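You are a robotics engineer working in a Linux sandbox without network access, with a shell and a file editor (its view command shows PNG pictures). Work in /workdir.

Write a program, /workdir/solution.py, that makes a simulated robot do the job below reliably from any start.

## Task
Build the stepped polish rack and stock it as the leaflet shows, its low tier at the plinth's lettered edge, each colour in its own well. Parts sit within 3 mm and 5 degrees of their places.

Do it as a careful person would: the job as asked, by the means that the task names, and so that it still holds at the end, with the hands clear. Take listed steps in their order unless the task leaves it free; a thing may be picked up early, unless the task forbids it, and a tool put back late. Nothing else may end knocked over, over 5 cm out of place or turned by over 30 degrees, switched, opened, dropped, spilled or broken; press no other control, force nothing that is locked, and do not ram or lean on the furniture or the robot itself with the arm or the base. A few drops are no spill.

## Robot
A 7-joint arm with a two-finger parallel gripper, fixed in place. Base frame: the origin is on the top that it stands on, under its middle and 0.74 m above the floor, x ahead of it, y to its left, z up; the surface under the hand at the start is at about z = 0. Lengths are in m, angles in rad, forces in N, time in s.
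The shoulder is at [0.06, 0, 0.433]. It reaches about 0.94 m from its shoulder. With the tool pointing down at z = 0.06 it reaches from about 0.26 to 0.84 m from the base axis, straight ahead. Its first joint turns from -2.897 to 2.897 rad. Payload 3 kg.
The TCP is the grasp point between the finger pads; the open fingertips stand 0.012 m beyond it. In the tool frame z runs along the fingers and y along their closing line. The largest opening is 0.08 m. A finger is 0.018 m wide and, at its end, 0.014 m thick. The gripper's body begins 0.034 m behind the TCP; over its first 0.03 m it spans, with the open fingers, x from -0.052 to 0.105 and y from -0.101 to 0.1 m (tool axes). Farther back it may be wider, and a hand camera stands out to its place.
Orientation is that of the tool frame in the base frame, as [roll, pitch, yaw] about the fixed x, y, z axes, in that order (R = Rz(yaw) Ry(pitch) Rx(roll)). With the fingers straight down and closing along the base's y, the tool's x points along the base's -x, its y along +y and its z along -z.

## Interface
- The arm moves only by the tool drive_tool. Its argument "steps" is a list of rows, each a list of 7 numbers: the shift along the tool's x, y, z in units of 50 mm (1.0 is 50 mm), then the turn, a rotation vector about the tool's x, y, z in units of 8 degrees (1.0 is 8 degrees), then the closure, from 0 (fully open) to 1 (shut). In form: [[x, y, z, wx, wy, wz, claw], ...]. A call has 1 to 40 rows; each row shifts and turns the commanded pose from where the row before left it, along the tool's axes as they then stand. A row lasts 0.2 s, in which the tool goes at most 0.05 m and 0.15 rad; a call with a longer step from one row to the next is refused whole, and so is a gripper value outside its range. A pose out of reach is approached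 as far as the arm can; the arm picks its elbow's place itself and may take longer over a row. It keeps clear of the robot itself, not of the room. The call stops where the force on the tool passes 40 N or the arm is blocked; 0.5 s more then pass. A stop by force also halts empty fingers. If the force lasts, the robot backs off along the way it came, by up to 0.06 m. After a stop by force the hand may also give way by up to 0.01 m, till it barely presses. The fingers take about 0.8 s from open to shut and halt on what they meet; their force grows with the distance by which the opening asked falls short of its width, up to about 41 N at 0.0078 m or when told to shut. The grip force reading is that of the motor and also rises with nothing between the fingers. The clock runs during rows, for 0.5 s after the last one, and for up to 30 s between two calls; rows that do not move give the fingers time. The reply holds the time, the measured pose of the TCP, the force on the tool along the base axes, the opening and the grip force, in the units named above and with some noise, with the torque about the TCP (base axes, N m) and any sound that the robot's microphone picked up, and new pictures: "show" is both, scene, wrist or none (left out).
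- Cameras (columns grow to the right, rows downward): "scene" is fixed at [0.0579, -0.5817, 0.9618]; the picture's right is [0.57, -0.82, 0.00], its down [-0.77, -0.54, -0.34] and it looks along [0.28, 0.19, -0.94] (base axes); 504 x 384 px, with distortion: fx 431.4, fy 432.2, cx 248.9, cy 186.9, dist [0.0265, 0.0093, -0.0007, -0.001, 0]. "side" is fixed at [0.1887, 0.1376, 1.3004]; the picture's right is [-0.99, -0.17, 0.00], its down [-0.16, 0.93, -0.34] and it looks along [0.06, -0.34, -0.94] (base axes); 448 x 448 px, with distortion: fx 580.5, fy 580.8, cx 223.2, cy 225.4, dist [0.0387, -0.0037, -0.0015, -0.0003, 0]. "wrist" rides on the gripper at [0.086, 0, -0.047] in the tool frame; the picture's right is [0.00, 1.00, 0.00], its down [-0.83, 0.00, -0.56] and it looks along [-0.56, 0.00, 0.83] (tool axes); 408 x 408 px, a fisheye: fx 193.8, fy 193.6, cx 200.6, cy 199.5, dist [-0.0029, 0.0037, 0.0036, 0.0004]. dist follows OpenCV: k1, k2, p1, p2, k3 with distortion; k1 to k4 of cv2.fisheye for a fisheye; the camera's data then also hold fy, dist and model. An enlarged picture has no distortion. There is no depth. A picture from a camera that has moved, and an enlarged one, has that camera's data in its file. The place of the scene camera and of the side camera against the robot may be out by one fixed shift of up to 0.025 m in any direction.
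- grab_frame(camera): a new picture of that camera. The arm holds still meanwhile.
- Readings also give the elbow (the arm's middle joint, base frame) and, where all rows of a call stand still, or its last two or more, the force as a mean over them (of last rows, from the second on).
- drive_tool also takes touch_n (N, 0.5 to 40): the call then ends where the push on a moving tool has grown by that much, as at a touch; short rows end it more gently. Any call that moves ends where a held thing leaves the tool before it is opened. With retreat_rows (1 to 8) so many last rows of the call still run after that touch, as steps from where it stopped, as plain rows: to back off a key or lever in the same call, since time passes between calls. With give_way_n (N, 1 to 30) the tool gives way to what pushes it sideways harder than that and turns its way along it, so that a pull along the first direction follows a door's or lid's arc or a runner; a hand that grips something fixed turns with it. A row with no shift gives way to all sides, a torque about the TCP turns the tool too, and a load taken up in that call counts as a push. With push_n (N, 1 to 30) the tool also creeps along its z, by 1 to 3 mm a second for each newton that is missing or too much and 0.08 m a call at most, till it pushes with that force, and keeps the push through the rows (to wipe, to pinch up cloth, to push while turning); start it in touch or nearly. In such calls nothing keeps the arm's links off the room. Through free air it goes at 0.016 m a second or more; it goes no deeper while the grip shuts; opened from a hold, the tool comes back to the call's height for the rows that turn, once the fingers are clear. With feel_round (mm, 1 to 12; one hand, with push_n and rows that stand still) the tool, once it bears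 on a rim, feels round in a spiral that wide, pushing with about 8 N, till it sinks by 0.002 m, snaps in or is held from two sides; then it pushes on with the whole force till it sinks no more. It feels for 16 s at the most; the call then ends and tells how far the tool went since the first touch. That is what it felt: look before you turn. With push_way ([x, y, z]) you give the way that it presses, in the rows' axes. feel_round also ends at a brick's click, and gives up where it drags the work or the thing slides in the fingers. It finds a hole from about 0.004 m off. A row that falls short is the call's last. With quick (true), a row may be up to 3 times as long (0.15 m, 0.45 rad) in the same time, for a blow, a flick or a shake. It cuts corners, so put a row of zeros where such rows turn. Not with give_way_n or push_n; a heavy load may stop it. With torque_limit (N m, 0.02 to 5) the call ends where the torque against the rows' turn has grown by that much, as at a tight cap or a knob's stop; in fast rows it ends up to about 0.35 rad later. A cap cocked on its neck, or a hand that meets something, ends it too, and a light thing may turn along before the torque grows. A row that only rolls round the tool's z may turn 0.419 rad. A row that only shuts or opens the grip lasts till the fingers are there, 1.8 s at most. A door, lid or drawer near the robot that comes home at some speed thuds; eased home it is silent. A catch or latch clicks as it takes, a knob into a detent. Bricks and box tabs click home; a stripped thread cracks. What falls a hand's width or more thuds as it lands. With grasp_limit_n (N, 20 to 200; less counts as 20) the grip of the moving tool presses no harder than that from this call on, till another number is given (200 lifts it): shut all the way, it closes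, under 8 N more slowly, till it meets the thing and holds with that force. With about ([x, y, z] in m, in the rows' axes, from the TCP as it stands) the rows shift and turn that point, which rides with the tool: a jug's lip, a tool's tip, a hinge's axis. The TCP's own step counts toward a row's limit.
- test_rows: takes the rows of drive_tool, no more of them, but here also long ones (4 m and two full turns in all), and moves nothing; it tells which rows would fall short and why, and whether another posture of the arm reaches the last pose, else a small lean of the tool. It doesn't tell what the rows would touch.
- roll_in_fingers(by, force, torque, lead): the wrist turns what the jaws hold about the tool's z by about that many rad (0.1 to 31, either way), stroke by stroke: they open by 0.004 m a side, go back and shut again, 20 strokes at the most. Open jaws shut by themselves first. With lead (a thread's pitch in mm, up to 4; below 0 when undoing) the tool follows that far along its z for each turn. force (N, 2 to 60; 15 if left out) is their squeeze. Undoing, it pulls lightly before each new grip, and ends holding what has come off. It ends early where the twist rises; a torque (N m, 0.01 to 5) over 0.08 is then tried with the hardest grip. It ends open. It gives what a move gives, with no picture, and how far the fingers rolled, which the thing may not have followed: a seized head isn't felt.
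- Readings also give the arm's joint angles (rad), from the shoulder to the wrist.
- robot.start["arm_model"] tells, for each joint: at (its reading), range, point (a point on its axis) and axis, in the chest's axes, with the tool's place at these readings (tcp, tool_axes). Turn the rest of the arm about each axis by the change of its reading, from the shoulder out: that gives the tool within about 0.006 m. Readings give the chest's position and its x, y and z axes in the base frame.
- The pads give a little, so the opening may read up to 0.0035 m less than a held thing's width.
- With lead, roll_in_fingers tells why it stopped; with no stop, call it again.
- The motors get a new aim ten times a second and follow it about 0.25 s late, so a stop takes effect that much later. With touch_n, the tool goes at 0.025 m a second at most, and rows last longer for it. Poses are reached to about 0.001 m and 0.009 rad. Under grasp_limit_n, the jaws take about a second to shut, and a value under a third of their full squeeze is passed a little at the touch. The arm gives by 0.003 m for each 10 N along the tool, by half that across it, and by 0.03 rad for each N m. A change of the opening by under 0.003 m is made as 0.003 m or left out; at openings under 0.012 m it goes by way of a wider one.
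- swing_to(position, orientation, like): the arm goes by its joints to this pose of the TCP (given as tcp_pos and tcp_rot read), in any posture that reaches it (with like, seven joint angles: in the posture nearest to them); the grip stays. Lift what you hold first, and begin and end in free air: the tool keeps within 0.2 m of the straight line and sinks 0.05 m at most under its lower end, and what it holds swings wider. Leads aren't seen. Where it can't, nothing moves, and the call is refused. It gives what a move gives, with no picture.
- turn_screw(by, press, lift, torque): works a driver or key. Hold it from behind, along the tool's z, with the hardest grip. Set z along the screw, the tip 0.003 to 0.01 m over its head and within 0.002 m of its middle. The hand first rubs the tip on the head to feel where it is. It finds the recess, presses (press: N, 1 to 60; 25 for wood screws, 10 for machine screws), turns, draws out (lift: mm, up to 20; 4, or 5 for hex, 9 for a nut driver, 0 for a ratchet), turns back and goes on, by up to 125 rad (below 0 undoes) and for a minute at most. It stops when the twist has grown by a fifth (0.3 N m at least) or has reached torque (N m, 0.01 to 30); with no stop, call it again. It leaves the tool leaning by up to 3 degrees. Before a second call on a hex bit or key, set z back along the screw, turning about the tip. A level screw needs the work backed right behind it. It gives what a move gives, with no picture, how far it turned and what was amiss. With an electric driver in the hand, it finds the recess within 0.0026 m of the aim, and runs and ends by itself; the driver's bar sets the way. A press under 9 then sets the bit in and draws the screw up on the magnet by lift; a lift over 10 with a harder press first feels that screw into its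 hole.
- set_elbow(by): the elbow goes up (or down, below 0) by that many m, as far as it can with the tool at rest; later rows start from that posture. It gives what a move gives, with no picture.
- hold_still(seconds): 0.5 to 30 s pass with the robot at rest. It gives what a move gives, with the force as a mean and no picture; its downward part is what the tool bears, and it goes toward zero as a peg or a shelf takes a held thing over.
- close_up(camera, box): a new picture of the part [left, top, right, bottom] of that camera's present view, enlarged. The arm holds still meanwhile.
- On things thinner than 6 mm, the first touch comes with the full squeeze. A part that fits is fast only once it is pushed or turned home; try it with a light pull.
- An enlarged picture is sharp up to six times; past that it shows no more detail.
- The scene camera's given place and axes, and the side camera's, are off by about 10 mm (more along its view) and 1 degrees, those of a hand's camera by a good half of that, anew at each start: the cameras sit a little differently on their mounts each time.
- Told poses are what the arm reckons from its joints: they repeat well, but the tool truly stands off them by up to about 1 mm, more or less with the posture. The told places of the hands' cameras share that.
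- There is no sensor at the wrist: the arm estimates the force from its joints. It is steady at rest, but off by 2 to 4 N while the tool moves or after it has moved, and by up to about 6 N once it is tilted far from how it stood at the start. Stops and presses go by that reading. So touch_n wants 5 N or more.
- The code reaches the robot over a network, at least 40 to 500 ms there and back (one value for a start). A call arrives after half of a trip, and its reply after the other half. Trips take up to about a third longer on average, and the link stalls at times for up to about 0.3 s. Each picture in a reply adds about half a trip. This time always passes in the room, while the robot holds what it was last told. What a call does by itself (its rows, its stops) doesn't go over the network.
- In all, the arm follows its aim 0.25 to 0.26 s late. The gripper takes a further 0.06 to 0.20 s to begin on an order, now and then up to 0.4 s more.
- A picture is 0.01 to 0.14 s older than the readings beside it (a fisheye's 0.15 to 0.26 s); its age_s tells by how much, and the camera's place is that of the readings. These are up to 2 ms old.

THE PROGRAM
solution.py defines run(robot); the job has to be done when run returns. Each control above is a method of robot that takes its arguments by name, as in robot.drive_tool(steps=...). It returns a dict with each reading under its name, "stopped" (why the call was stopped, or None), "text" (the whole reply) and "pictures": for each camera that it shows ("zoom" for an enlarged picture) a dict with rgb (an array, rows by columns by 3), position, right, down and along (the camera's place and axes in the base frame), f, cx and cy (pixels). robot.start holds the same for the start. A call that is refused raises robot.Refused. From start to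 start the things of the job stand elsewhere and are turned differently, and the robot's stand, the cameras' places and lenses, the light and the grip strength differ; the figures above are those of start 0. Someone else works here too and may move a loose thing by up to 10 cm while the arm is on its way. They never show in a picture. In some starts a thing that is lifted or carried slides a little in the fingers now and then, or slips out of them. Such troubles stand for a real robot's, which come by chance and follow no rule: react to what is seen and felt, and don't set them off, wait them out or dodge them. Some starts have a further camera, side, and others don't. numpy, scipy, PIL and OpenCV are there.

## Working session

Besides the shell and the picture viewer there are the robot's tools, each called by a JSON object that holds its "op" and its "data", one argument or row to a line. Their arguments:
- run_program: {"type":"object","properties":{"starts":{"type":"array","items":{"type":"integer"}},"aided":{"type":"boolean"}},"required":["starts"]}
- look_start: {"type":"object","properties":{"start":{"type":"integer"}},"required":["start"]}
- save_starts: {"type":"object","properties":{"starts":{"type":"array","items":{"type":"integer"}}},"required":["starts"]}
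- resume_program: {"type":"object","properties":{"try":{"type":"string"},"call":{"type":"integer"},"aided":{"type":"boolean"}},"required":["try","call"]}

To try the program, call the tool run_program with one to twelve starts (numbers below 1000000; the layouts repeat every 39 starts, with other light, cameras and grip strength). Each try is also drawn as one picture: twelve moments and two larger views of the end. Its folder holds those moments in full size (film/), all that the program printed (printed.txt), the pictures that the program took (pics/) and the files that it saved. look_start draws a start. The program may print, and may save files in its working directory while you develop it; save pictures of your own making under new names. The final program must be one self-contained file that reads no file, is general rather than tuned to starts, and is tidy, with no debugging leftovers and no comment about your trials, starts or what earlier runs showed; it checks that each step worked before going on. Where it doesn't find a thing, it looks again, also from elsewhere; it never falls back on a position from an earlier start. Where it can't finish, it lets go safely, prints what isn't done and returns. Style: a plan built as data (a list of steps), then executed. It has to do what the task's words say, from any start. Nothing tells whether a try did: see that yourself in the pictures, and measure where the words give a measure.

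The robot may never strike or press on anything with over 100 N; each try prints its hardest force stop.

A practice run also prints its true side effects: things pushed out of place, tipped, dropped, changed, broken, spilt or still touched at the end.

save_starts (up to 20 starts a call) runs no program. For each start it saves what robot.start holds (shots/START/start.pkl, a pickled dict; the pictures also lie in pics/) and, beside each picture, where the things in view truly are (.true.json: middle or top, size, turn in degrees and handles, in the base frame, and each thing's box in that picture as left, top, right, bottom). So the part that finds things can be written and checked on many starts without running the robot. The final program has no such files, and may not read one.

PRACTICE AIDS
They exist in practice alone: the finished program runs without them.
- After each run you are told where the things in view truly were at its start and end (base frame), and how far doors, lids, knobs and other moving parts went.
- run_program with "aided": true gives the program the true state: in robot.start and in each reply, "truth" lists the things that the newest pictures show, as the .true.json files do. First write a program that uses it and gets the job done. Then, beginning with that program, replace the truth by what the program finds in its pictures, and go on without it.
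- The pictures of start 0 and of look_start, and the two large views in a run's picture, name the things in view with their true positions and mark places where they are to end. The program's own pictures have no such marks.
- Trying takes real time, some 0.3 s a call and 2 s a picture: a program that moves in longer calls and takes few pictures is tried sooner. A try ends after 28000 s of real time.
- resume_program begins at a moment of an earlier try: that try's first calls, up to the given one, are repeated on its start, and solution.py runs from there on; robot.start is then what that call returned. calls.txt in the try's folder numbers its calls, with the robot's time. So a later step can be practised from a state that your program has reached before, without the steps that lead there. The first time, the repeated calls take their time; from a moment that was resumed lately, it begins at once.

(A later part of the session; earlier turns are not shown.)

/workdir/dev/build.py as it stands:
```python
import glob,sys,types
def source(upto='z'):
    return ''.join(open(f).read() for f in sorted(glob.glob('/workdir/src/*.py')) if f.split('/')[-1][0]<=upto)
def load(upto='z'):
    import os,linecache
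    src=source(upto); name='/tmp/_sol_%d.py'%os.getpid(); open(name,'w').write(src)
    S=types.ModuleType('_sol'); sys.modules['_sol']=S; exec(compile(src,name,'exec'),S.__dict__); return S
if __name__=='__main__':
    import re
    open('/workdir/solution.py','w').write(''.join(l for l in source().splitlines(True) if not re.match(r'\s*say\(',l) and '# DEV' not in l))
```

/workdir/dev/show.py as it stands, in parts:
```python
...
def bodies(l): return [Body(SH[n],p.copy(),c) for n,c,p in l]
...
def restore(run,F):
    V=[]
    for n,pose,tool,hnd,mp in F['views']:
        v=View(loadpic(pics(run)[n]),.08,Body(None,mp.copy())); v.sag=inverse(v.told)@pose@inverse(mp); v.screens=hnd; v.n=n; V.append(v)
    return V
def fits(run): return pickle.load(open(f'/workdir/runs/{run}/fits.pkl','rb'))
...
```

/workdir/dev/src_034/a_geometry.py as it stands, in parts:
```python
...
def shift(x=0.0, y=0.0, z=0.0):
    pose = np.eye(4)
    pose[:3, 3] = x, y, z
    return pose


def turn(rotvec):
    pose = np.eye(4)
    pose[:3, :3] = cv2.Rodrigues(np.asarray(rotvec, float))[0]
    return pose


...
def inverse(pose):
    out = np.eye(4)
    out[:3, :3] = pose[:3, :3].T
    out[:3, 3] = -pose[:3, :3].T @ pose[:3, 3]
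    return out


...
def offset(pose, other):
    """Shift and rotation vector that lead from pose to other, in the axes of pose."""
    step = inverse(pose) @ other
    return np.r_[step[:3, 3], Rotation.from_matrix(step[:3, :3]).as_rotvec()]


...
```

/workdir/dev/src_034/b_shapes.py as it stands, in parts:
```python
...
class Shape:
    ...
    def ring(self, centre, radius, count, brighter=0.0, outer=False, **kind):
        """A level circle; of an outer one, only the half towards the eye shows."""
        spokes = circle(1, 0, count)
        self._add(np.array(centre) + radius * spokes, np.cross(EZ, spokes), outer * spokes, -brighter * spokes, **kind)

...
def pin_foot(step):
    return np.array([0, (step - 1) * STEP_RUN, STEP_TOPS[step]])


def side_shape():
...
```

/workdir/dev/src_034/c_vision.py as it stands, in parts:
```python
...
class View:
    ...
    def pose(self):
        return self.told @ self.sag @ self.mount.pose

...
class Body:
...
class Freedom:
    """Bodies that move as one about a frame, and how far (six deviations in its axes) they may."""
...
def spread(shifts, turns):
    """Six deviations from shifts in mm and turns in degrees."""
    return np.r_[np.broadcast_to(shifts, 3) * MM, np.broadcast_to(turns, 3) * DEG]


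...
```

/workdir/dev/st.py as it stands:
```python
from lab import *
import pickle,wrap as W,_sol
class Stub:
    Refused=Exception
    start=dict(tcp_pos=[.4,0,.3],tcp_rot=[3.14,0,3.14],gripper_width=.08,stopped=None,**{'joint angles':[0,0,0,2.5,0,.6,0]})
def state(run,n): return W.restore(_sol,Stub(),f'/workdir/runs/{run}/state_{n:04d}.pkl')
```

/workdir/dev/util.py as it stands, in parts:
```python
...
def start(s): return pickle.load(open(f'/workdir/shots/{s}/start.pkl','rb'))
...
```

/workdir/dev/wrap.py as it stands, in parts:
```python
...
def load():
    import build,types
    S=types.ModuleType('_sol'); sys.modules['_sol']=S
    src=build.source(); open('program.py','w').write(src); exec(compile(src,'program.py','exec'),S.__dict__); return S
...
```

```bash
cd /workdir && cat dev/show.py dev/t80.py dev/t83.py; cat dev/wrap.py; ls; ls 034_start109 2>/dev/null || ls runs 2>/dev/null | tail
```

```text
"""show.py run callnumber[:which] ... : overlay of the last fit that ended with that call"""
from lab import *
import pickle
SH={s.name:s for s in (PLINTH,SIDE,TIER,RAIL,BOTTLE,LEAFLET,SIDE.holder,RAIL.holder)}
def bodies(l): return [Body(SH[n],p.copy(),c) for n,c,p in l]
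_cache={}
def pics(run):
    """call number -> picture file"""
    if run not in _cache:
        fs=[f for f in sorted(glob.glob(f'/workdir/runs/{run}/pics/*.png'),key=lambda f:int(f.split('/')[-1].split('_')[0])) if not f.split('/')[-1].startswith('000_')]
        calls=[l.split() for l in open(f'/workdir/runs/{run}/calls.txt')]
        ns=[int(c[0]) for c in calls if c[3] in('grab_frame','close_up')]
        ns=ns[len(ns)-len(fs):]; first=int(os.environ.get('FIRST',0))
        _cache[run]={n-first:f for n,f in zip(ns,fs)}
    return _cache[run]
def restore(run,F):
    V=[]
    for n,pose,tool,hnd,mp in F['views']:
        v=View(loadpic(pics(run)[n]),.08,Body(None,mp.copy())); v.sag=inverse(v.told)@pose@inverse(mp); v.screens=hnd; v.n=n; V.append(v)
    return V
def fits(run): return pickle.load(open(f'/workdir/runs/{run}/fits.pkl','rb'))
if __name__=='__main__':
    run=sys.argv[1]; ims=[]
    for a in sys.argv[3:]:
        if a[0]=='p':
            ims.append(cv2.resize(cv2.imread(pics(run)[int(a[1:])]),None,fx=2,fy=2,interpolation=cv2.INTER_CUBIC)); continue
        n,_,who=a.partition(':')
        F=[f for f in fits(run) if f['views'][-1][0]==int(n) and f['who'].startswith(who)][-1]
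        B=bodies(F['after']); 
        for v in restore(run,F)[-int(os.environ.get("LAST",4)):]: ims.append(draw(v,B,bodies(F['scene'])))
    mont(ims,'/workdir/view/a.png',int(sys.argv[2]),min(1,1650/816/int(sys.argv[2])))
from t11 import *
import st,pickle
job=st.state('031_start101',397); B=job.bench
part=[b for b in B.loose if b.colour=='yellow'][0]; B.pick_up(part)
g=BOTTLES.grasps[1]; job.grasp=replace(g); job.taken=g.pose; job.step=[s for s in PLAN if s.colour=='yellow'][0]; job.arm.opening=.0139
V=[View(loadpic(f'/workdir/runs/031_start101/pics/{n}.png'),.0139,job.arm.mount) for n in ('450_wrist','451_zoom','452_zoom')]
job.arm.look=lambda *a:V; job.arm.pose=V[0].tool
job.measure_grip()
print(offset(g.pose,job.grasp.pose)*1000,part.support,(inverse(B.built['plinth'].pose)@part.pose)[:3,3]*1000, part.lean/DEG)
B.measure_rack(V,job.step.hosts,part); print(B.shaken,B.rack_lost)
import re,glob,numpy as np,collections
R=[]
for f in sorted(glob.glob('/workdir/runs/02[2-9]*/log.txt')+glob.glob('/workdir/runs/03*/log.txt')):
    L=open(f).read().split('\n'); kind=None; first=False
    for l in L:
        if l.startswith('  take'): kind=l.split()[3]; first=True; tz=re.search(r'tool z \[(.*?)\]',l).group(1)
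        m=re.match(r'   grip slid \[(.*)\] w (\S+) sup (\S+)',l)
        if m: v=np.array(m.group(1).split(),float)
        m=re.match(r'   lowered: short (\S+)',l)
        if m and first and kind=='side': first=False; R.append((v[4],v[0],v[2],v[5],float(m.group(1)),f.split('/')[3],tz))
for r in sorted(R): print('%6.1f %5.1f %5.1f %5.1f short %5.1f %s %s'%r)
"""dev only: logging around the built program"""
import sys,time,traceback,pickle,os; sys.path.insert(0,'/workdir/dev')
import builtins,numpy as np,cv2,re
def pack(b): return (b.shape.name,b.colour,b.pose.copy())
def make(S,after=None,drops=None):
    log=open('log.txt','w')
    def say(*a): print(*a,file=log,flush=True)
    np.set_printoptions(precision=2,suppress=True,linewidth=220)
    def both(*a): say('PRINT',*a); print(*a)
    S.print=both; S.say=say
    CALLS=[]; TILT={}
    class R:
        def __init__(s,r): s._r=r; s.start=r.start; s.Refused=r.Refused; s.n=0; s.truth=None; s.clock=0; s.last=r.start
        def __getattr__(s,name):
            def call(**kw):
                s.n+=1
                try: r=getattr(s._r,name)(**kw)
                except s.Refused as e: s.n-=1; say('   #%d %s REFUSED %s from %s to %s'%(s.n,name,str(e)[:200],list(s.last['joint angles']),np.round(kw.get('like',[]),3).tolist())); raise
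                if 'tcp_pos' in r: CALLS.append((s.n,name,{k:r[k] for k in ('clock','tcp_pos','tcp_rot','force','joint angles','gripper_width','stopped')}))
                if 'truth' in r:
                    s.truth=r['truth']; T=s.truth['things'] if isinstance(s.truth,dict) else s.truth
                    for t in T or []:
                        z=round(t['centre'][2]*1000)
                        for h in (63,98,133):
                            if t['name']=='guard rail' and abs(z-h)<=1 and t['tilt']<10 and TILT.get(h)!=t['tilt']: TILT[h]=t['tilt']; say('   #%d TILT of rail at %d: %s'%(s.n,h,t['tilt']))
                s.clock=r.get('clock',s.clock)
                if 'tcp_pos' in r: s.last=r
                if name=='swing_to' and np.abs(np.array(r['joint angles'])-kw['like'])[[1,3,4,5,6]].max()>.12: say('   #%d swing ended off by'%s.n,np.array(r['joint angles'])-kw['like'])
                for p in r.get('pictures',{}).values(): p['n']=s.n
                snd=re.findall(r'(?im)^.*(?:sound|heard|click|thud).*$',r.get('text',''))
                if r.get('stopped') or snd: say('   #%d %s t=%.0f F=%s w=%s %s %s'%(s.n,name,s.clock,r.get('force'),r.get('gripper_width'),(r.get('stopped') or '')[:80]+' at %s'%r.get('tcp_pos'),snd))
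                return r
            return call
    init=S.View.__init__
    def vinit(self,picture,*a,**k): init(self,picture,*a,**k); self.n=picture.get('n',0)
    S.View.__init__=vinit
    fit=S.fit; FITS=[]
    def lfit(freedoms,views,scene=(),reaches=(4,2.5,1.5,1,0.7),mount=None):
        who=sys._getframe(1).f_code.co_name
        before=[pack(b) for f in freedoms for b in f.bodies]
        fit(freedoms,views,scene,reaches,mount)
        if who in('settle','add_landmarks') or (who=='fitted' and reaches[-1]>1): return
        say('   fit %s #%d:'%(who,views[-1].n),' | '.join('%s %s %s'%(f.bodies[0].shape.name,np.round(f.moved*1000,1),' '.join('%.2f'%b.support for b in f.bodies)) for f in freedoms[:1 if mount else 9]),('mount %s'%(S.offset(np.eye(4),mount.pose)*1000)) if mount else '')
        FITS.append(dict(who=who,views=[(v.n,v.pose,v.tool,v.screens,v.mount.pose) for v in views],before=before,after=[pack(b) for f in freedoms for b in f.bodies],scene=[pack(b) for b in scene]))
    S.fit=lfit
    def around(cls,name,f,post=None):
        if not hasattr(cls,name): return
        g=getattr(cls,name)
        def h(self,*a,**k):
            f and f(self,*a,**k); r=g(self,*a,**k); post and post(self,r,*a,**k); return r
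        setattr(cls,name,h)
    def ontake(job,kind,tr):
        g=tr.grasp.pose; say('  take #%d t=%.0f'%(job.arm.robot.n,job.arm.robot.clock),tr.part.shape.name,tr.part.colour,tr.part.place*1000,'w %.0f'%(tr.grasp.width*1000),'tool z',g[:3,2],'at',g[:3,3]*1000,'cost %.1f %.1f'%(tr.take.cost,tr.put.cost),tr.take.joints)
    def onattempt(job,step):
        b=job.bench; say('STEP',step.name,'#%d t=%.0f'%(job.arm.robot.n,job.arm.robot.clock))
        pickle.dump(dict(loose=[pack(x)+(x.astray,) for x in b.loose],built={k:pack(x) for k,x in b.built.items()},white=b.white,ground=b.ground,mount=job.arm.mount.pose,vacated=[pack(x) for x in b.vacated],fixtures=[pack(x) for x in b.fixtures],goal=job.arm.goal,claw=job.arm.claw,last_seen={(k[0].name,k[1]):v for k,v in b.last_seen.items()}),open('state_%04d.pkl'%job.arm.robot.n,'wb'))
    def aftergrip(job,r,*a,**k):
        first=getattr(job,'_g0',None)
        say('   grip slid',S.offset(first,job.grasp.pose)*1000,'w %.1f'%(job.arm.opening*1000),'sup %.2f'%job.bench.held.support)
    def ontook(job,r,kind,tr): job._g0=tr.grasp.pose.copy(); say('   took w %.1f F %s'%(job.arm.opening*1000,job.arm.robot.last.get('gripper_force')))
    around(S.Job,'take',ontake,ontook); around(S.Job,'attempt',onattempt); around(S.Job,'measure_grip',None,aftergrip)
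    around(S.Job,'lower',None,lambda job,r,*a,**k:say('   lowered: short %.1f'%(r*1000),job.arm.robot.last.get('force')))
    note=S.Arm._note; SHORT=[]
    def lnote(arm,reply,goal):
        try: return note(arm,reply,goal)
        finally:
            if goal is not None and not arm.stopped:
                g=S.gap(arm.pose,goal); SHORT.append(g)
                if g[0]>.001 or g[1]>.01: say('   #%d off goal by %.1f mm %.3f rad'%(arm.robot.n,g[0]*1000,g[1]),S.offset(goal,arm.pose)[:3]*1000,arm.joints)
    S.Arm._note=lnote
    def truth_of(job,step):
        name={'side':'stepped side','tier':'rack tier','rail':'guard rail','bottle':'gel polish'}[step.kind.shape.name]
        T=job.arm.robot.truth; T=T['things'] if isinstance(T,dict) else T
        known=[b for b in job.bench.bodies if b.shape is step.kind.shape]
        for t in T or []:
            if t['name']==name:
                d=min([np.linalg.norm(b.place-t['centre']) for b in known]+[1])
                if d>.004 or t['tilt']>3: say('   TRUTH',name,np.array(t['centre'])*1000,'yaw',t['yaw'],'tilt',t['tilt'],t['foot_top_z'],'nearest known %.0f mm'%(d*1000))
    search=S.Job.search
    def lsearch(job,step):
        try: search(job,step)
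        finally: truth_of(job,step)
    S.Job.search=lsearch
    around(S.Job,'straighten',lambda job,r:say('   STRAIGHTEN'))
    if drops:
        rng=np.random.default_rng(int(time.time()*1000)%2**31+os.getpid()); insert=S.Job.insert; seen=set()
        def dropping(job,step,leg):
            if step.name not in seen and rng.random()<drops.get(step.name,drops[step.kind.shape.name]):
                seen.add(step.name); arm=job.arm; u=rng.uniform(-.15,1.25); end=S.along(leg.way,leg.pose@job.grasp.pose)[-1]
                if u>1: job.travel(end,leg.joints)
                elif u>0:
                    here,stops,there=S.passage(job.bench.room(),job.solids(),arm.goal,arm.joints,end,leg.joints)
                    arm.move(*here); arm.swing(arm.joints+u*(stops[0]-arm.joints))
                say('INJECT drop of',step.name,'u %.2f'%u,arm.pose[:3,3]*1000,'#%d'%arm.robot.n)
                v=rng.normal(0,.25,2) if 0<u<1 else np.zeros(2); o=1-(job.grasp.width+.008)/.08
                arm.robot.drive_tool(steps=[[v[0],v[1],0,0,0,0,o]]*2+[[-v[0],-v[1],0,0,0,0,o]]*2)
                arm._note(arm.robot.drive_tool(steps=[[0]*6+[1]]),None)
            seen.add(step.name)
            return insert(job,step,leg)
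        S.Job.insert=dropping
    def run(robot):
        t=time.time(); r=R(robot)
        try: (after or S.run)(r)
        except BaseException: say(traceback.format_exc()); print('EXC',traceback.format_exc()[-200:])
        pickle.dump(FITS,open('fits.pkl','wb'))
        import resource; say('goal errors (50, 90, 99 %)',np.percentile(np.array(SHORT or [(0,0)])*1000,[50,90,99],axis=0).T.tolist()); pickle.dump(CALLS,open('calls.pkl','wb')); say('real %.0f s, cpu %.0f, rss %.0f MB, clock %.0f, calls %d'%(time.time()-t,time.process_time(),resource.getrusage(0).ru_maxrss/1e3,r.clock,r.n))
    return run,say
def load():
    import build,types
    S=types.ModuleType('_sol'); sys.modules['_sol']=S
    src=build.source(); open('program.py','w').write(src); exec(compile(src,'program.py','exec'),S.__dict__); return S
def restore(S,robot,path):
    """a Job in the state saved at the beginning of an attempt"""
    d=pickle.load(open(path,'rb')); SH={s.name:s for s in (S.PLINTH,S.SIDE,S.TIER,S.RAIL,S.BOTTLE,S.LEAFLET,S.SIDE.holder,S.RAIL.holder)}; SH['holder']=S.SIDE.holder; SH['unseen']=S.UNSEEN.shape
    B=lambda t:S.Body(SH[t[0]],t[2],t[1],astray=len(t)>3 and t[3])
    job=S.Job(robot); b=job.bench
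    b.loose=[B(t) for t in d['loose']]; b.built={k:B(t) for k,t in d['built'].items()}; b.vacated=[B(t) for t in d['vacated']]; b.fixtures=[B(t) for t in d['fixtures']]
    b.white,b.ground=d['white'],d['ground']; b.last_seen={(SH[k[0]],k[1]):v for k,v in d['last_seen'].items()}
    job.arm.mount.pose,job.arm.goal,job.arm.claw=d['mount'],d['goal'],d['claw']
    return job
dev
pics
runs
shots
solution.py
src
start0
view
031_start93
031_start96
031_start97
032_start101
033_start101
033_start106
033_start109
033_start110
033_start111
034_start109
```

```bash
cd /workdir && cut -c1-220 runs/034_start109/log.txt | head -60; cat dev/lab.py; cat solution.py
```

```text
STEP right side #0 t=0
  take #0 t=0 side  [444.6   -5.24  66.14] w 10 tool z [-0. -0. -1.] at [ 0. 34. 88.] cost 0.4 0.3 [-0.36  0.21  0.2   2.75 -0.23  0.19  1.69]
   #1 off goal by 1.4 mm 0.005 rad [0.99 0.93 0.19] [-0.68  0.1   0.07  2.83  0.01  0.19 -0.64]
   fit refitted #7: side [ 0.1  0.7  0.3  0.1  0.9 -0.3] 0.90 
   confirm [0.1  0.74 0.28] 0.90 
   fit refitted #5: tier [ 0.2  0.8 -0.1  0.3  0.8 -1.1] 0.98 
   review tier  [ 0.23  0.79 -0.08] 0.98 373
   fit refitted #5: tier [0.1 0.7 0.1 0.1 0.9 1.1] 0.98 
   review tier  [0.14 0.67 0.1 ] 0.98 365
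   took w 9.7 F 43.0
   fit fitted #20: side [-0.5 -0.   1.3  0.1 27.2 -0.5] 0.89 
   fit fitted #20: side [-0.3 -0.   0.   0.1  3.7 -0.3] 0.88 
   grip slid [  0.82   0.    -1.24  -0.08 -30.97   0.3 ] w 9.7 sup 0.88
   fit fit_rack #20: plinth [-0.4  0.1 -0.3  0.2 -0.   0.2] 0.98 0.75 
   rack share 0.91 of 708
   fit measure_rack #20: plinth [ 0.  -0.  -0.1  0.1 -0.2 -0.6] 0.98 
      hover t=186.3 true {'centre': [0.328, -0.349, 0.101], 'tilt': 0, 'yaw': -89.0, 'foot_top_z': [0.043, 0.159]} est mid [ 328.33 -347.89  101.33] under 41.2 vs seat [-29.91  -1.76  36.75 -28.97  -0.6   -5.06]
   fit fitted #25: side [-0.   0.1  0.3  0.1  0.8 -0. ] 0.88 
   fit fitted #25: side [-0.1  0.1 -2.5  0.1  2.8 -0.1] 0.89 
   fit fitted #25: side [-0.1  0.1 -0.1  0.   1.   0.2] 0.88 
   grip slid [  0.94  -0.    -1.36  -0.03 -32.77  -0.21] w 9.7 sup 0.88
      waited t=196.7 true {'centre': [0.328, -0.348, 0.101], 'tilt': 0, 'yaw': -89.0, 'foot_top_z': [0.043, 0.159]} est mid [ 328.4  -347.77  101.28] under 41.0 vs seat [-30.03  -1.8   36.7  -30.77  -0.54  -5.57]
   fit fitted #30: side [  0.9  -0.1  -0.5   0.  -31.4   0.4] 0.93 
   fit fitted #30: side [ 0.  -0.1 -0.   0.  -0.7  0.4] 0.93 
   grip slid [ 0.01 -0.   -0.79 -0.03 -0.69 -0.41] w 9.7 sup 0.93
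      over t=200.3 true {'centre': [0.329, -0.378, 0.081], 'tilt': 2, 'yaw': -89.0, 'foot_top_z': [0.021, 0.141]} est mid [ 328.57 -377.79   81.  ] under 21.0 vs seat [-0.13  1.26 16.42 27.31  1.54 -2.74]
   #31 drive_tool t=202 F=[-0.2, 1.3, -1.4] w=0.0097 stopped in row 5: the force on the tool changed by as much as was asked; the com at [0.3611, -0.3776, 0.1048] []
   lowered: short 8.9 [-0.2, 1.3, -1.4]
   fit fitted #35: side [ 0.   0.  -0.   0.   0.5  0.4] 0.93 
   fit fitted #35: side [-0.  -0.   0.   0.   0.1  0.4] 0.93 
   grip slid [-0.   -0.   -0.8  -0.01 -1.22 -0.4 ] w 9.7 sup 0.93
      touch t=203.5 true {'centre': [0.328, -0.379, 0.073], 'tilt': 1, 'yaw': -89.0, 'foot_top_z': [0.014, 0.133]} est mid [ 328.14 -378.02   73.3 ] under 13.5 vs seat [ 0.09  0.63  8.71 23.78  1.57 -1.73]
   fit fitted #39: side [-0.  -0.  -0.1  0.  -0.1  0.6] 0.93 
   fit fitted #39: side [ 0.  -0.   0.   0.   0.   0.6] 0.93 
   grip slid [ 0.   -0.   -0.78 -0.01 -1.21 -0.58] w 9.7 sup 0.93
   is_in False 8.9 [-0.06 -0.06  7.69] [-0.89 -0.28  8.84]
   #42 off goal by 1.5 mm 0.002 rad [-1.01  1.04  0.03] [-0.85  0.42 -0.03  2.44  0.13  0.27 -1.02]
   fit fit_rack #45: plinth [ 0.1 -0.2 -0.3  0.  -0.   1.9] 0.93 0.85 
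   rack share 0.87 of 359
   fit measure_rack #45: plinth [ 0.1 -0.1 -0.2 -0.3  0.5 -1.3] 0.93 
   fit seated #45: side [ 0.1 -0.1 -0.1 -0.9 -1.4 -4. ] 0.81 
   seated? right side [ 0.07 -0.06 -0.11 -0.94 -1.4  -4.03] 0.81 192
goal errors (50, 90, 99 %) [[0.5013751615073441, 0.9244413030257818, 1.4321453890362652], [3.3292428873667594, 6.149142120712766, 6.302922414136641]]
real 60 s, cpu 3, rss 100 MB, clock 211, calls 45
import sys; sys.path.insert(0,'/workdir/dev')
import build,os; build.load(os.environ.get('UPTO','z'))
from _sol import *; import _sol; _sol.say=print if os.environ.get("SAY") else (lambda *a:None)
from util import loadpic,glob,save,truth; from mont import mont
np.set_printoptions(precision=2,suppress=True,linewidth=200)
def views_of(run,mount,opening=.08):
    fs=[f for f in sorted(glob.glob(f'/workdir/runs/{run}/pics/*.png')) if '000_' not in f]
    return [View(loadpic(f),opening,mount) for f in fs]
def true_bodies(s):
    out=[]
    for t in truth(s):
        sh={'rack plinth':PLINTH,'stepped side':SIDE,'rack tier':TIER,'guard rail':RAIL,'gel polish':BOTTLE}[t['name']]
        if t['tilt']>20: continue
        out.append(Body(sh,level(*t['centre'][:2],t['foot_top_z'][0],t['yaw']*DEG)))
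    return out
def draw(v,bodies,scene,k=2):
    im=cv2.resize(v.rgb,None,fx=k,fy=k,interpolation=cv2.INTER_CUBIC)
    for b in bodies:
        e=trace(v,b,scene,1*MM)
        if e is None: continue
        for a,m,c,s in zip(e['at'],e['miss'],e['clear'],e['scale']):
            ok=c>0.15 and abs(m)<max(.0003,.5/s)
            cv2.circle(im,tuple(int(x) for x in ((a+.5)*k-.5)*16),14,(0,255,0) if ok else (255,0,255),-1,cv2.LINE_AA,4)
    return im[:,:,::-1]
import sys,pickle; sys.path.insert(0,'/workdir/dev')
import wrap, numpy as np
def run(robot):
    S=wrap.load()
    def go(r):
        job=wrap.restore(S,r,'/workdir/runs/033_start109/state_0045.pkl')
        lower=S.Job.lower
        def tr(tag):
            T=r.truth['things'] if isinstance(r.truth,dict) else r.truth
            p=job.bench.held; pose=job.arm.pose@S.inverse(job.grasp.pose)
            t=min((t for t in T if t['name']=='stepped side'),key=lambda t:np.linalg.norm(np.array(t['centre'])-S.carry(pose,p.shape.middle)))
            seat=job.bench.seat(job.step)
            S.say('     ',tag,'t=%.1f'%r.clock,'true',{k:t[k] for k in ('centre','tilt','yaw','foot_top_z')},'est mid',S.carry(pose,p.shape.middle)*1000,'under %.1f'%(p.shape.underside(pose)*1000),'vs seat',S.offset(seat,pose)*1000)
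        def mylower(job,goal,clearance):
            arm=job.arm; tr('hover')
            arm.robot.hold_still(seconds=8); job.measure_grip(); tr('waited')
            over=S.shift(z=clearance)@goal
            arm.move(S.shift(z=max(0,arm.goal[2,3]-over[2,3]))@over,over,stride=.008)
            job.measure_grip(); tr('over')
            s=lower(job,goal,clearance); job.measure_grip(); tr('touch')
            return s
        S.Job.lower=mylower; S.PECKS[4:]=[]
        job.step=S.PLAN[1]; job.attempt(job.step)
    wrap.make(S,go)[0](robot)
```

```bash
cd /workdir && cat src/f_control.py; sed -n 1,140p src/h_bench.py
```

```text
# ---------------------------------------------------------------- commanding the robot

WIDEST = 0.08


class Trouble(Exception):
    """Something did not go as planned; the step that met it is tried again."""
    weight = 1


class Absence(Trouble):
    """A thing was not found in a thorough search."""
    weight = 3


class Impasse(Trouble):
    """There is no way to go on with a step as things stand."""
    weight = 6


class Hindrance(Trouble):
    """The arm did not get to where it was sent."""


class Arm:
    """The robot's controls in terms of poses, with its latest readings and the poses that it has balked at."""

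    def __init__(self, robot):
        self.robot = robot
        self.mount = Body(None, np.eye(4))
        self.claw, self.holding, self.balks = 0.0, None, []
        self._note(robot.start, None)

    def _note(self, reply, goal):
        self.pose = shift(*reply["tcp_pos"])
        self.pose[:3, :3] = Rotation.from_euler("xyz", reply["tcp_rot"]).as_matrix()
        self.joints = np.array(reply["joint angles"], float)
        self.opening = float(reply["gripper_width"])
        self.stopped = reply["stopped"]
        shortfall = np.max(np.array(gap(self.pose, goal)) / (1.5 * MM, 0.015)) if goal is not None else math.inf
        self.goal = self.pose if self.stopped or shortfall > 1 else goal
        if self.holding is not None and (self.opening < self.holding / 3 or "left the tool" in (self.stopped or "")):
            self.holding = None
            raise Trouble("the part slipped out of the fingers")
        if "blocked" in (self.stopped or "") or (goal is not None and not self.stopped and shortfall > 3):
            self._balk(goal)
        return not self.stopped

    def _balk(self, goal):
        self.balks.append(shift(*0.025 * unit((goal - self.pose)[:3, 3])) @ self.pose)
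        raise Hindrance(f"the arm falls short ({self.stopped or 'out of reach'})")

    def swing(self, joints, pose=None, splits=2):
        """Goes by the joints to a posture: in halves if the robot finds no way there, and at last by rows."""
        pose = forward(joints)[0][0] if pose is None else pose
        angles = Rotation.from_matrix(pose[:3, :3]).as_euler("xyz")
        try:
            reply = self.robot.swing_to(position=pose[:3, 3].tolist(), orientation=angles.tolist(), like=joints.tolist())
        except self.robot.Refused:
            if splits:
                self.swing((self.joints + joints) / 2, None, splits - 1)
                self.swing(joints, pose, splits - 1)
            else:
                self.move(*forward(np.linspace(self.joints, joints, 8)[1:-1])[0], pose)
        else:
            if not self._note(reply, pose):
                self._balk(pose)

    def drive(self, *route, stride=0.025, **options):
        """Moves straight from pose to pose; tells whether the tool got through without a stop."""
        poses = [self.goal]
        for pose in route:
            if max(gap(poses[-1], pose)) > 0.02 * MM:
                poses += between(poses[-1], pose, stride, 4 * stride)
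        rows = [offset(a, b) / np.repeat([0.05, 8 * DEG], 3) for a, b in zip(poses, poses[1:])]
        for first in range(0, len(rows), 40):
            steps = [row.tolist() + [self.claw] for row in rows[first:first + 40]]
            if not self._note(self.robot.drive_tool(steps=steps, **options), poses[first + len(steps)]):
                return False
        return True

    def move(self, *route, **options):
        """Like drive, where a stop means trouble."""
        if not self.drive(*route, **options):
            self._balk(route[-1])

    def set_fingers(self, opening):
        claw, self.holding = float(np.clip(1 - opening / WIDEST, 0, 1)), None
        if claw != self.claw:
            self.claw = claw
            self._note(self.robot.drive_tool(steps=[[0.0] * 6 + [claw]]), self.goal)

    def look(self, points=(), field=0.07):
        """A whole picture, then enlarged ones that cover the points with fields about that wide."""
        self._note(self.robot.hold_still(seconds=0.5), self.goal)
        whole = View(self.robot.grab_frame(camera="wrist")["pictures"]["wrist"], self.opening, self.mount)
        return [whole] + self.zoom(whole, points, field)

    def zoom(self, whole, points, field=0.07):
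        views = []
        for point in points:
            pixel = whole.pixels(point)
            if whole.framed(pixel, 10) and not any(view.framed(view.pixels(point), 70) for view in views):
                half = np.clip(whole.focal[0] * field / 2 / np.linalg.norm(point - whole.pose[:3, 3]), 30, 75)
                centre = np.clip(pixel, half, whole.size - half)
                reply = self.robot.close_up(camera="wrist", box=[int(v) for v in np.r_[centre - half, centre + half]])
                views.append(View(reply["pictures"]["zoom"], self.opening, self.mount))
        return views


# ---------------------------------------------------------------- what is known of the work place

# For each shape: how many there are, the least score in a sweep and the least support of a fit.
STOCK = {PLINTH: (1, 0.4, 0.7), LEAFLET: (1, 0.3, 0.7), TIER: (3, 0.55, 0.62), SIDE: (2, 0.65, 0.5), RAIL: (3, 0.85, 0.33),
         BOTTLE: (1, 0.5, 0.45)}
UNSEEN = Body(Shape("unseen", [slab(1, 1, (0, 0.15))]), np.eye(4))
SORTS = [(shape, "") for shape in STOCK if shape is not BOTTLE] + [(BOTTLE, colour) for row in COLOURS for colour in row]


class Bench:
    """The things that have been seen: loose ones, the one in hand, and by name those that make up the rack."""

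    def __init__(self):
        self.loose, self.held, self.built = [], None, {}
        self.fixtures, self.vacated, self.balks, self.phantoms, self.ghosts = [], [], [], [], []
        self.last_seen = {}
        self.rack_lost, self.shaken, self.leeway = False, False, 0.04
        self.white = np.full(3, 170.0)
        self.ground = [np.array([0.39, 0.0, 0.0])]

    @property
    def bodies(self):
        return self.loose + list(self.built.values())

    def all_of(self, shape, colour=""):
        return [b for b in self.bodies + [self.held] if b and b.shape is shape and b.colour == colour]

    def missing(self):
        return [sort for sort in SORTS if len(self.all_of(*sort)) < STOCK[sort[0]][0]]

    def room(self, *without):
        self.ghosts = [b for b in self.ghosts if (b.shape, b.colour) in self.missing()]
        return Room([b for b in self.bodies + self.fixtures + self.ghosts if b not in without], self.ground, self.balks)

    def lose(self, body, lingers=True):
        """Forgets where a thing is. Till it is found again the arm keeps off its last place, if it may linger there."""
        self.last_seen[body.shape, body.colour] = body.place
        self.ghosts = [b for b in self.ghosts if (b.shape, b.colour) in self.missing()] + [replace(body)] * lingers
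        self.loose = [b for b in self.loose if b is not body]
        self.built = {name: b for name, b in self.built.items() if b is not body}

    def doubt(self, body):
        """Forgets a thing that may have been an illusion, and goes back to the place that led to it.
        Till something has been moved, the same is not believed a third time."""
        self.phantoms.append(body)
        self.lose(body)
        if body.lead is not None:
            self.last_seen[body.shape, body.colour] = body.lead

    def keep_landmarks(self):
        """Forgets all but the plinth and the tiers, to find it afresh; meanwhile the arm keeps off the leaflet."""
        for leaflet in self.all_of(LEAFLET):
            self.lose(leaflet)
        self.loose = [b for b in self.loose if b.shape in (PLINTH, TIER)]

    def pick_up(self, part):
        self.loose.remove(part)
        self.held, self.phantoms = part, []
        self.fixtures += part.holders
        if part.pose[2, 2] > 0.99 and not part.astray:
            self.vacated.append(Body(part.shape, part.pose))

    # ---- the rack

    def seat(self, step):
        """Where a step's part belongs, going by its hosts."""
        targets = np.array([carry(self.built[host].pose, point) for host, point, _ in step.mates])
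        own = np.array([point for _, _, point in step.mates])
        yaw = yaw_of(self.built[step.hosts[0]].pose)
        if len(own) > 1:
            yaw = math.atan2(*(targets[1] - targets[0])[1::-1]) - math.atan2(*(own[1] - own[0])[1::-1])
        return level(*targets.mean(0), yaw) @ shift(*-own.mean(0))

    def seated(self, step, views):
        """The step's part if the views show it in its seat, where it may lean within its play; or None."""
        seat, kind = self.seat(step), step.kind
        mouth = shift(z=kind.depth / 2)
        scene = [b for b in self.bodies if b is not self.built.get(step.name)]
        tried = [Body(kind.shape, seat @ mouth @ turn(EX * lean * DEG) @ inverse(mouth), step.colour) for lean in kind.wobble]
        for body in tried:
            fit([Freedom([body], body.pose @ mouth, spread((1, 0.8, 0.7), (2.5, 1.5, 1)))], views, scene, (3, 2, 1.5, 1, 0.7))
        part = max(tried, key=lambda body: body.support)
        off = np.linalg.norm(offset(seat @ mouth, part.pose @ mouth)[:3] * (1, 1, 0.6))
        say("   seated?", step.name, offset(seat, part.pose) * 1000, "%.2f %.0f" % (part.support, part.evidence))
        there = part.support > (0.55 if kind is RAILS else 0.38 if step.colour else 0.45) and off < 2.5 * MM and part.lean < (4 + max(kind.wobble)) * DEG
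        return part if there and (not step.colour or colour_share(part, views, scene, self.white) > 0.1) else None

    def half_seated(self, step, views):
        """Bodies that the views may show caught on their way into the seat, by one end or by both."""
        seat, kind = self.seat(step), step.kind
        slopes = circle(kind.depth / 2 / kind.shape.corners[:, :2].max(), 0, 4)
        catches = [shift(z=kind.depth)] + [shift(z=kind.depth / 2) @ turn(slope) for slope in slopes]
        bodies = [Body(kind.shape, seat @ catch, step.colour, astray=True) for catch in catches]
        views = [view.unexplained(self.bodies) for view in views]
        for body in bodies:
            fit([upright(body, 3, 4)], views, self.bodies, (5, 4, 2.5, 1.5, 1))
        return bodies

    def place_rack(self, pose):
        for name, body in self.built.items():
            body.pose = level(*pose[:2, 3], 0, yaw_of(pose)) @ shift(*HOMES[name])

    def fit_rack(self, views, leeway, reaches):
        """Fits the rack as one piece; tells what share of its edges then show, or one half if too few should."""
        plinth, rack = self.built["plinth"], [b for b in self.built.values() if b.shape in (PLINTH, SIDE, TIER)]
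        self.place_rack(plinth.pose)
        freedom = Freedom(rack, plinth.pose, spread((leeway, leeway, 0.6), (0.03, 0.03, leeway / 3)))
        fit([freedom], views, self.bodies, reaches)
        for name, body in self.built.items():
            body.pose = plinth.pose @ shift(*HOMES[name])
        return (10 + sum(b.support * b.evidence for b in rack)) / (20 + sum(b.evidence for b in rack))

    def measure_rack(self, views, hosts=(), part=None):
        """Finds the rack near its known place, past a part in front of it, and the hosts within their play;
        notes if it is not there, or if a tier seems to be off its pins."""
        views = [view.screened(part.pose, part.shape) if part else view for view in views]
        before = self.built["plinth"].pose
        share = self.fit_rack(views, 1, (2.5, 1.5, 1))
        if share < 0.65:
            near = self.built["plinth"].pose
            wider = self.fit_rack(views, 5, (8, 6, 4, 2.5, 1.5, 1))
            if wider > max(share + 0.1, 0.55):
                share = wider
            else:
                self.place_rack(near)
        say("   rack share %.2f of %.0f" % (share, sum(b.evidence for b in self.built.values() if b.shape in (PLINTH, SIDE, TIER))))
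        self.rack_lost = share < 0.45
        if self.rack_lost:
            self.place_rack(before)
        elif hosts:
            fit([upright(self.built[name], (0.5, 0.5, 0.2), (0.1, 0.1, 0.3)) for name in hosts], views, self.bodies, (1.5, 1, 0.7, 0.7))
            self.shaken |= any(self.built[name].support < 0.35 for name in hosts if name in TIER_NAMES)

    def find_rack(self, views):
        """Looks for the rack, as far as it is built, all round its last place."""
        self.measure_rack(views)
        if self.rack_lost:
            before = self.built["plinth"].pose
```

```bash
cd /workdir/dev && rm -f ../view/a.png; ls ../runs/034_start109/pics/*.png | tail -30 | xargs -n1 basename | tr '\n' ' '; head -50 ../runs/034_start109/calls.txt | tail -8; FIRST=45 OMP_NUM_THREADS=1 python3 show.py 034_start109 2 20:fitted
```

```text
055_wrist.png 061_wrist.png 062_zoom.png 063_zoom.png 076_wrist.png 077_zoom.png 078_zoom.png 082_wrist.png 083_zoom.png 084_zoom.png 087_wrist.png 088_zoom.png 089_zoom.png 092_wrist.png 093_zoom.png 094_zoom.png 096_wrist.png 097_zoom.png 098_zoom.png 105_wrist.png 43 159.8 s drive_tool
44 160.8 s hold_still
45 160.9 s grab_frame
46 162.6 s drive_tool
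47 166.5 s swing_to
48 167.3 s drive_tool
49 168.3 s hold_still
50 168.4 s grab_frame
```

View /workdir/view/a.png

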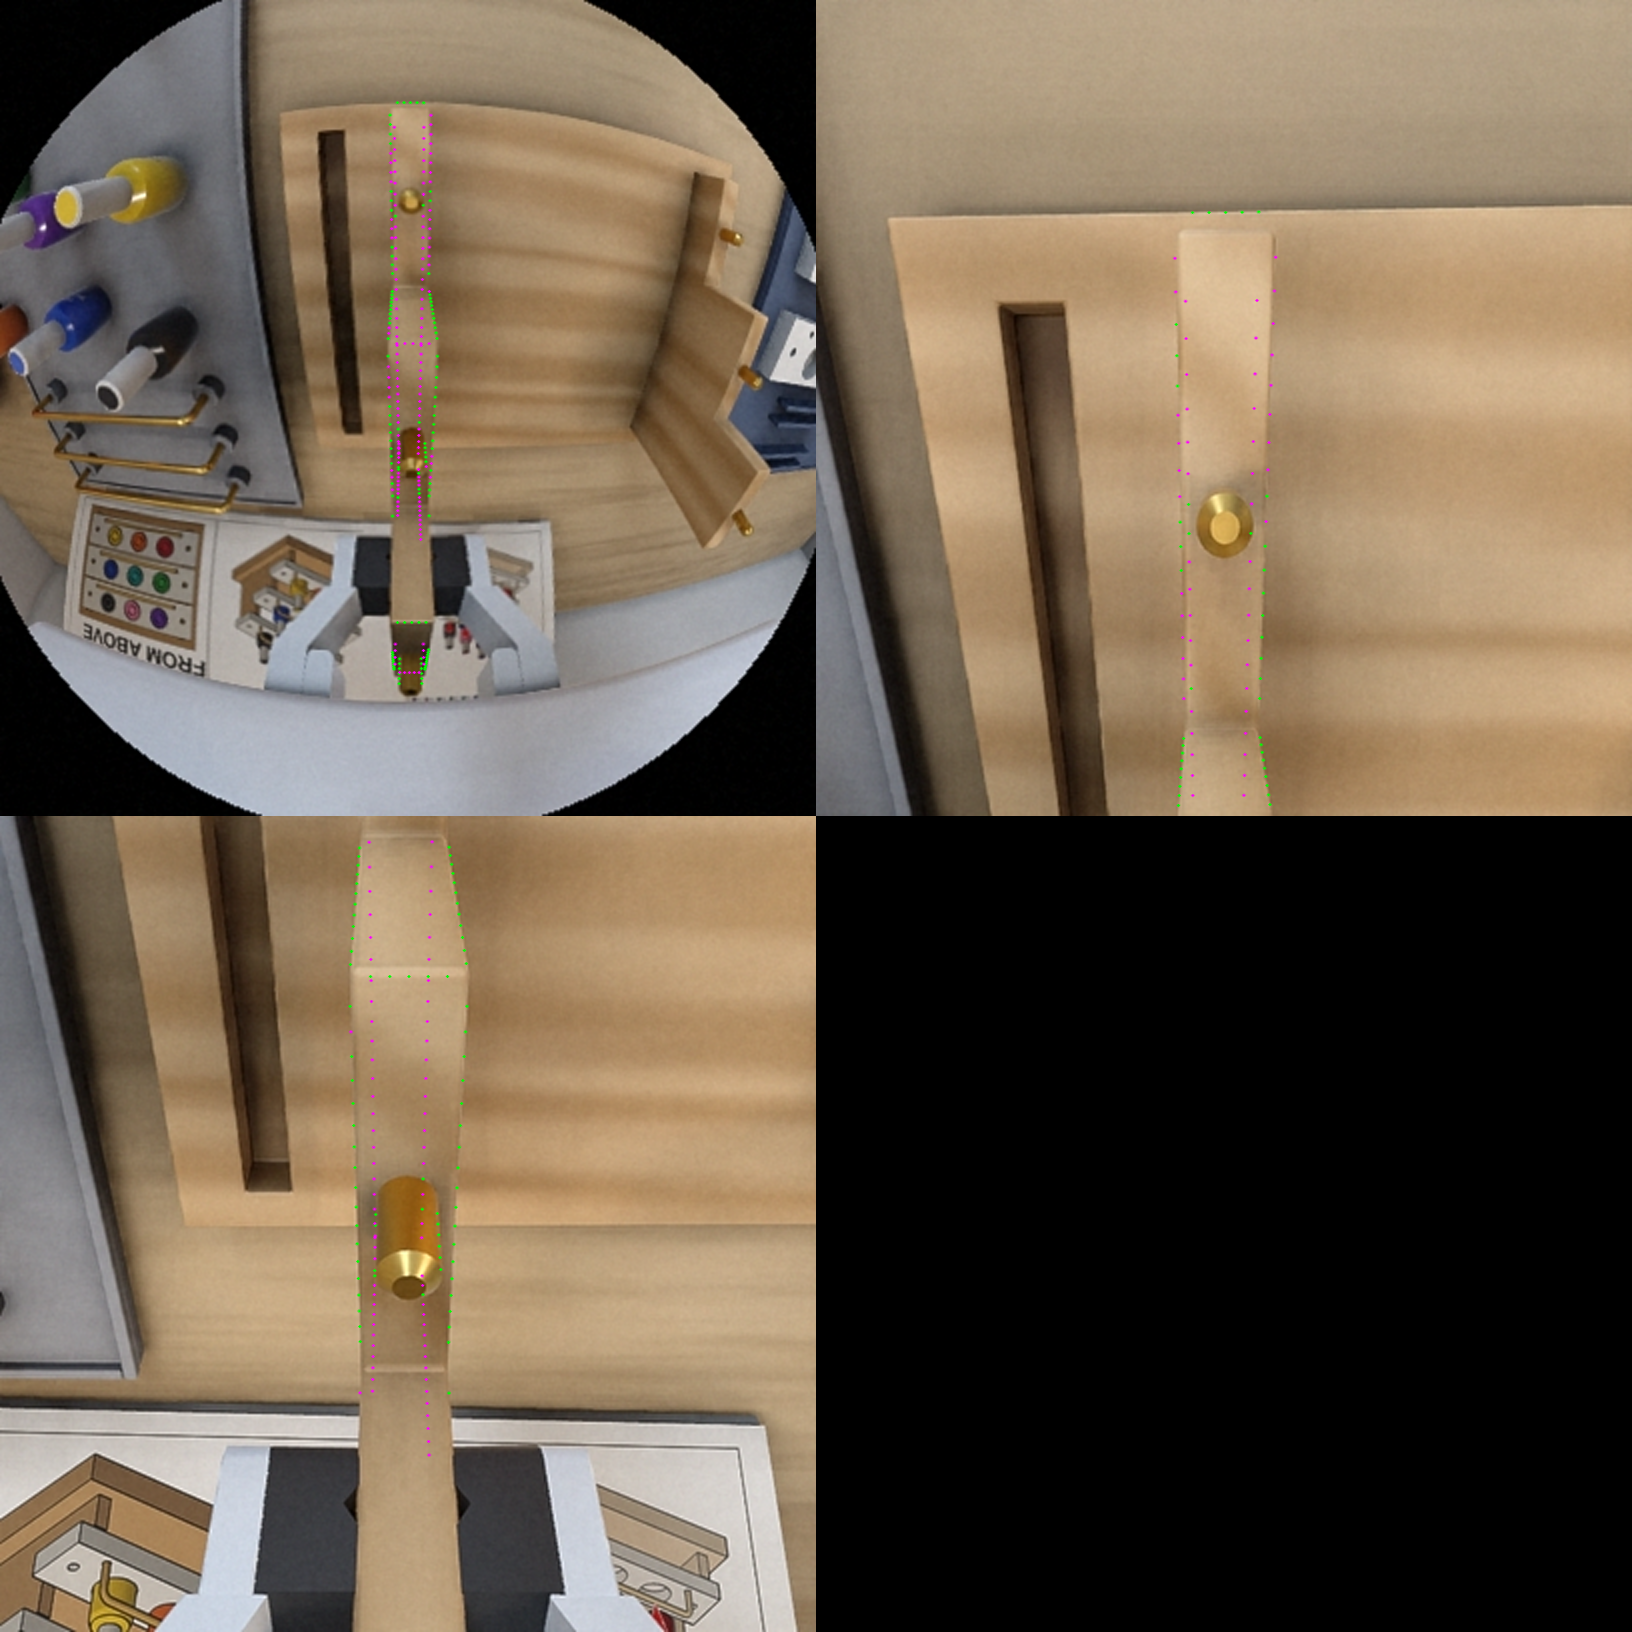

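```bash
cd /workdir/dev && grep -n "\.close" ../src/* | cut -c1-200; cat > t84.py <<'EOF'
from show import *
import re
cases=[]
for run in sorted(os.path.basename(r) for r in glob.glob('/workdir/runs/0[23]*')):
    if not os.path.exists(f'/workdir/runs/{run}/fits.pkl') or run<'022' or run>='034': continue
    try: F=fits(run)
    except Exception: continue
    if 'INJECT' in open(f'/workdir/runs/{run}/log.txt').read(): continue
    if not open(f'/workdir/runs/{run}/log.txt').read().startswith('STEP left side #0'): continue
    last=None
    for f in F:
        if f['who']=='fitted' and f['before'][0][0]=='side' and last!='fitted' and last=='refitted':
            try: V=restore(run,f)
            except Exception as e: print(run,e); continue
            for v in V: v.image=None
            cases.append((run,V,f['before'][0][2],f['scene']))
        last=f['who'] if f['who'] in('fitted','refitted') else last
print(len(cases))
pickle.dump([(r,[(v.n,) for v in V],p,s) for r,V,p,s in cases],open('/tmp/side_idx.pkl','wb'))
import sys; sys.setrecursionlimit(10000)
pickle.dump(cases,open('/tmp/side_cases.pkl','wb'))
EOF
OMP_NUM_THREADS=1 python3 t84.py; ls -la /tmp/side_cases.pkl
```

```text
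../src/b_shapes.py:17:        self.rests, self.falls, self.leans, self.holder, self.close = [np.eye(4)], [], [], None, self
../src/b_shapes.py:253:LEAFLET, RAIL.close = leaflet_shape(), rail_shape(0.1)
../src/f_control.py:108:                reply = self.robot.close_up(camera="wrist", box=[int(v) for v in np.r_[centre - half, centre + half]])
../src/h_bench.py:171:        strays = (0, -0.006, 0.006, -0.012, 0.012) if shape is RAIL.close else (0,)
../src/h_bench.py:181:        body = self.refitted(part, part.shape.close if part.lean < 0.5 else part.shape, views, (6, 4, 2.5, 1.5, 1, 0.7))
../src/j_scout.py:88:            body = Body(part.shape if rolls else part.shape.close, tool @ nudge(slip_of(pose) * loose) @ inverse(self.taken))
80
-rw-r--r-- 1 agent agent 161825220 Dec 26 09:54 /tmp/side_cases.pkl
```

```bash
cd /workdir/dev && cat > t85.py <<'EOF'
from show import *
cases=pickle.load(open('/tmp/side_cases.pkl','rb'))
def variant(z=10.2,w=1,foot=1,top=0,n=16):
    s=side_shape()
    for k in range(3):
        if w: s.ring(pin_foot(k)+z*MM*EZ,PIN_RADIUS,n,tinted=1,weight=w)
        if foot: s.ring(pin_foot(k),PIN_RADIUS,n,outer=True,tinted=1,weight=foot)
        if top: s.ring(pin_foot(k)+12*MM*EZ,1.5*MM,n,weight=top)
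    return s
def run(shape,start=np.eye(4),show=False):
    R=[]
    for r,V,p,scene in cases:
        for v in V: v.image=v.rgb.astype(np.float32)
        tool=V[0].tool; sc=[b for b in bodies(scene[1:])]
        b=Body(shape,tool@start@inverse(tool)@p)
        for re in ((4,2.5,1.5,1),(2.5,1.5,1,.7)):
            fit([Freedom([b],tool,spread((2,.7,2.5),SIDES.play))],V,sc,re)
        R.append(np.r_[offset(np.eye(4),inverse(tool)@b.pose@inverse(p)@tool)*1000,b.support])
        for v in V: v.image=None
    return np.array(R)
def summ(name,R):
    print('%-28s'%name,' '.join('%s %5.2f±%4.2f(%4.1f)'%(n,np.median(R[:,i]),1.48*np.median(np.abs(R[:,i]-np.median(R[:,i]))),np.abs(R[:,i]).max()) for n,i in (('x',0),('z',2),('tw',4))),'n>12: %d'%(np.abs(R[:,4])>12).sum(),'sup %.2f min %.2f'%(np.median(R[:,6]),R[:,6].min()),flush=True)
if __name__=='__main__':
    summ('old',run(SIDE))
    for kw in (dict(),dict(z=10),dict(z=10.5),dict(w=2,foot=2),dict(top=1),dict(w=0)):
        summ(str(kw),run(variant(**kw)))
EOF
time OMP_NUM_THREADS=1 python3 t85.py
```

```text
old                          x -0.28±0.59( 2.7) z  0.99±0.72( 4.4) tw  7.78±8.70(50.7) n>12: 28 sup 0.84 min 0.70
{}                           x -0.01±0.41( 2.0) z  0.20±0.50( 3.7) tw  0.90±3.21(52.0) n>12: 6 sup 0.82 min 0.64
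{'z': 10}                    x -0.04±0.44( 2.0) z  0.20±0.49( 3.7) tw  1.28±3.11(52.4) n>12: 8 sup 0.82 min 0.64
{'z': 10.5}                  x  0.08±0.43( 1.9) z  0.30±0.54( 3.3) tw  0.50±3.48(43.5) n>12: 6 sup 0.82 min 0.64
{'w': 2, 'foot': 2}          x  0.10±0.35( 2.0) z  0.11±0.41( 1.5) tw -0.29±2.60( 9.5) n>12: 0 sup 0.81 min 0.65
{'top': 1}                   x  0.01±0.42( 3.6) z  0.27±0.49( 5.9) tw  1.25±3.89(41.1) n>12: 6 sup 0.84 min 0.63
{'w': 0}                     x -0.20±0.52( 2.6) z  0.51±0.68( 6.8) tw  3.83±5.39(90.8) n>12: 20 sup 0.83 min 0.68
real	1m54.816s
user	1m53.805s
sys	0m0.163s
```

```bash
cd /workdir/dev && cat > t86.py <<'EOF'
from t85 import *
for kw in (dict(w=2,foot=2),dict(w=3,foot=3),dict(w=3,foot=1.5)):
  for nm,st in (('0',np.eye(4)),('tw-2',turn(EY*-2*DEG)),('tw+2',turn(EY*2*DEG)),('z2',shift(z=.002)),('z-2',shift(z=-.002))):
    summ(str(kw)+nm,run(variant(**kw),st))
EOF
time OMP_NUM_THREADS=1 python3 t86.py
```

```text
{'w': 2, 'foot': 2}0         x  0.10±0.35( 2.0) z  0.11±0.41( 1.5) tw -0.29±2.60( 9.5) n>12: 0 sup 0.81 min 0.65
{'w': 2, 'foot': 2}tw-2      x  0.08±0.39( 2.0) z  0.11±0.42( 1.5) tw -0.49±2.69(55.3) n>12: 3 sup 0.81 min 0.65
{'w': 2, 'foot': 2}tw+2      x  0.10±0.35( 2.0) z  0.11±0.40( 1.5) tw -0.29±2.62(16.1) n>12: 1 sup 0.81 min 0.64
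{'w': 2, 'foot': 2}z2        x  0.10±0.35( 3.5) z  0.12±0.42( 5.7) tw  0.08±2.68(40.7) n>12: 1 sup 0.81 min 0.56
{'w': 2, 'foot': 2}z-2       x  0.09±0.37( 2.3) z  0.11±0.43( 1.5) tw -0.30±2.72(45.4) n>12: 2 sup 0.81 min 0.56
{'w': 3, 'foot': 3}0         x  0.10±0.40( 2.0) z  0.09±0.38( 1.5) tw -1.13±2.90(22.0) n>12: 1 sup 0.80 min 0.63
{'w': 3, 'foot': 3}tw-2      x  0.08±0.41( 2.0) z  0.04±0.45( 1.5) tw -1.42±3.32(55.3) n>12: 6 sup 0.80 min 0.63
{'w': 3, 'foot': 3}tw+2      x  0.12±0.38( 2.0) z  0.09±0.36( 1.5) tw -0.40±2.28(22.0) n>12: 2 sup 0.80 min 0.63
{'w': 3, 'foot': 3}z2        x  0.10±0.40( 3.5) z  0.10±0.39( 5.7) tw -0.44±2.32(39.8) n>12: 2 sup 0.80 min 0.56
{'w': 3, 'foot': 3}z-2       x  0.10±0.40( 2.7) z  0.09±0.38( 1.5) tw -0.74±2.55(43.7) n>12: 2 sup 0.80 min 0.54
{'w': 3, 'foot': 1.5}0       x  0.09±0.39( 2.0) z  0.10±0.46( 1.7) tw  0.34±3.24(13.8) n>12: 2 sup 0.80 min 0.58
{'w': 3, 'foot': 1.5}tw-2    x  0.07±0.40( 3.6) z  0.12±0.47( 5.8) tw  0.30±3.40(41.3) n>12: 7 sup 0.80 min 0.60
{'w': 3, 'foot': 1.5}tw+2    x  0.09±0.40( 2.0) z  0.10±0.47( 1.7) tw  0.57±3.50(27.1) n>12: 5 sup 0.80 min 0.58
{'w': 3, 'foot': 1.5}z2      x  0.07±0.40( 3.6) z  0.13±0.46( 5.8) tw  0.64±3.71(41.9) n>12: 7 sup 0.80 min 0.59
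{'w': 3, 'foot': 1.5}z-2     x  0.04±0.44( 3.3) z  0.10±0.50( 6.1) tw  0.65±3.71(43.7) n>12: 9 sup 0.80 min 0.56
real	5m16.885s
user	4m59.462s
sys	0m0.407s
```

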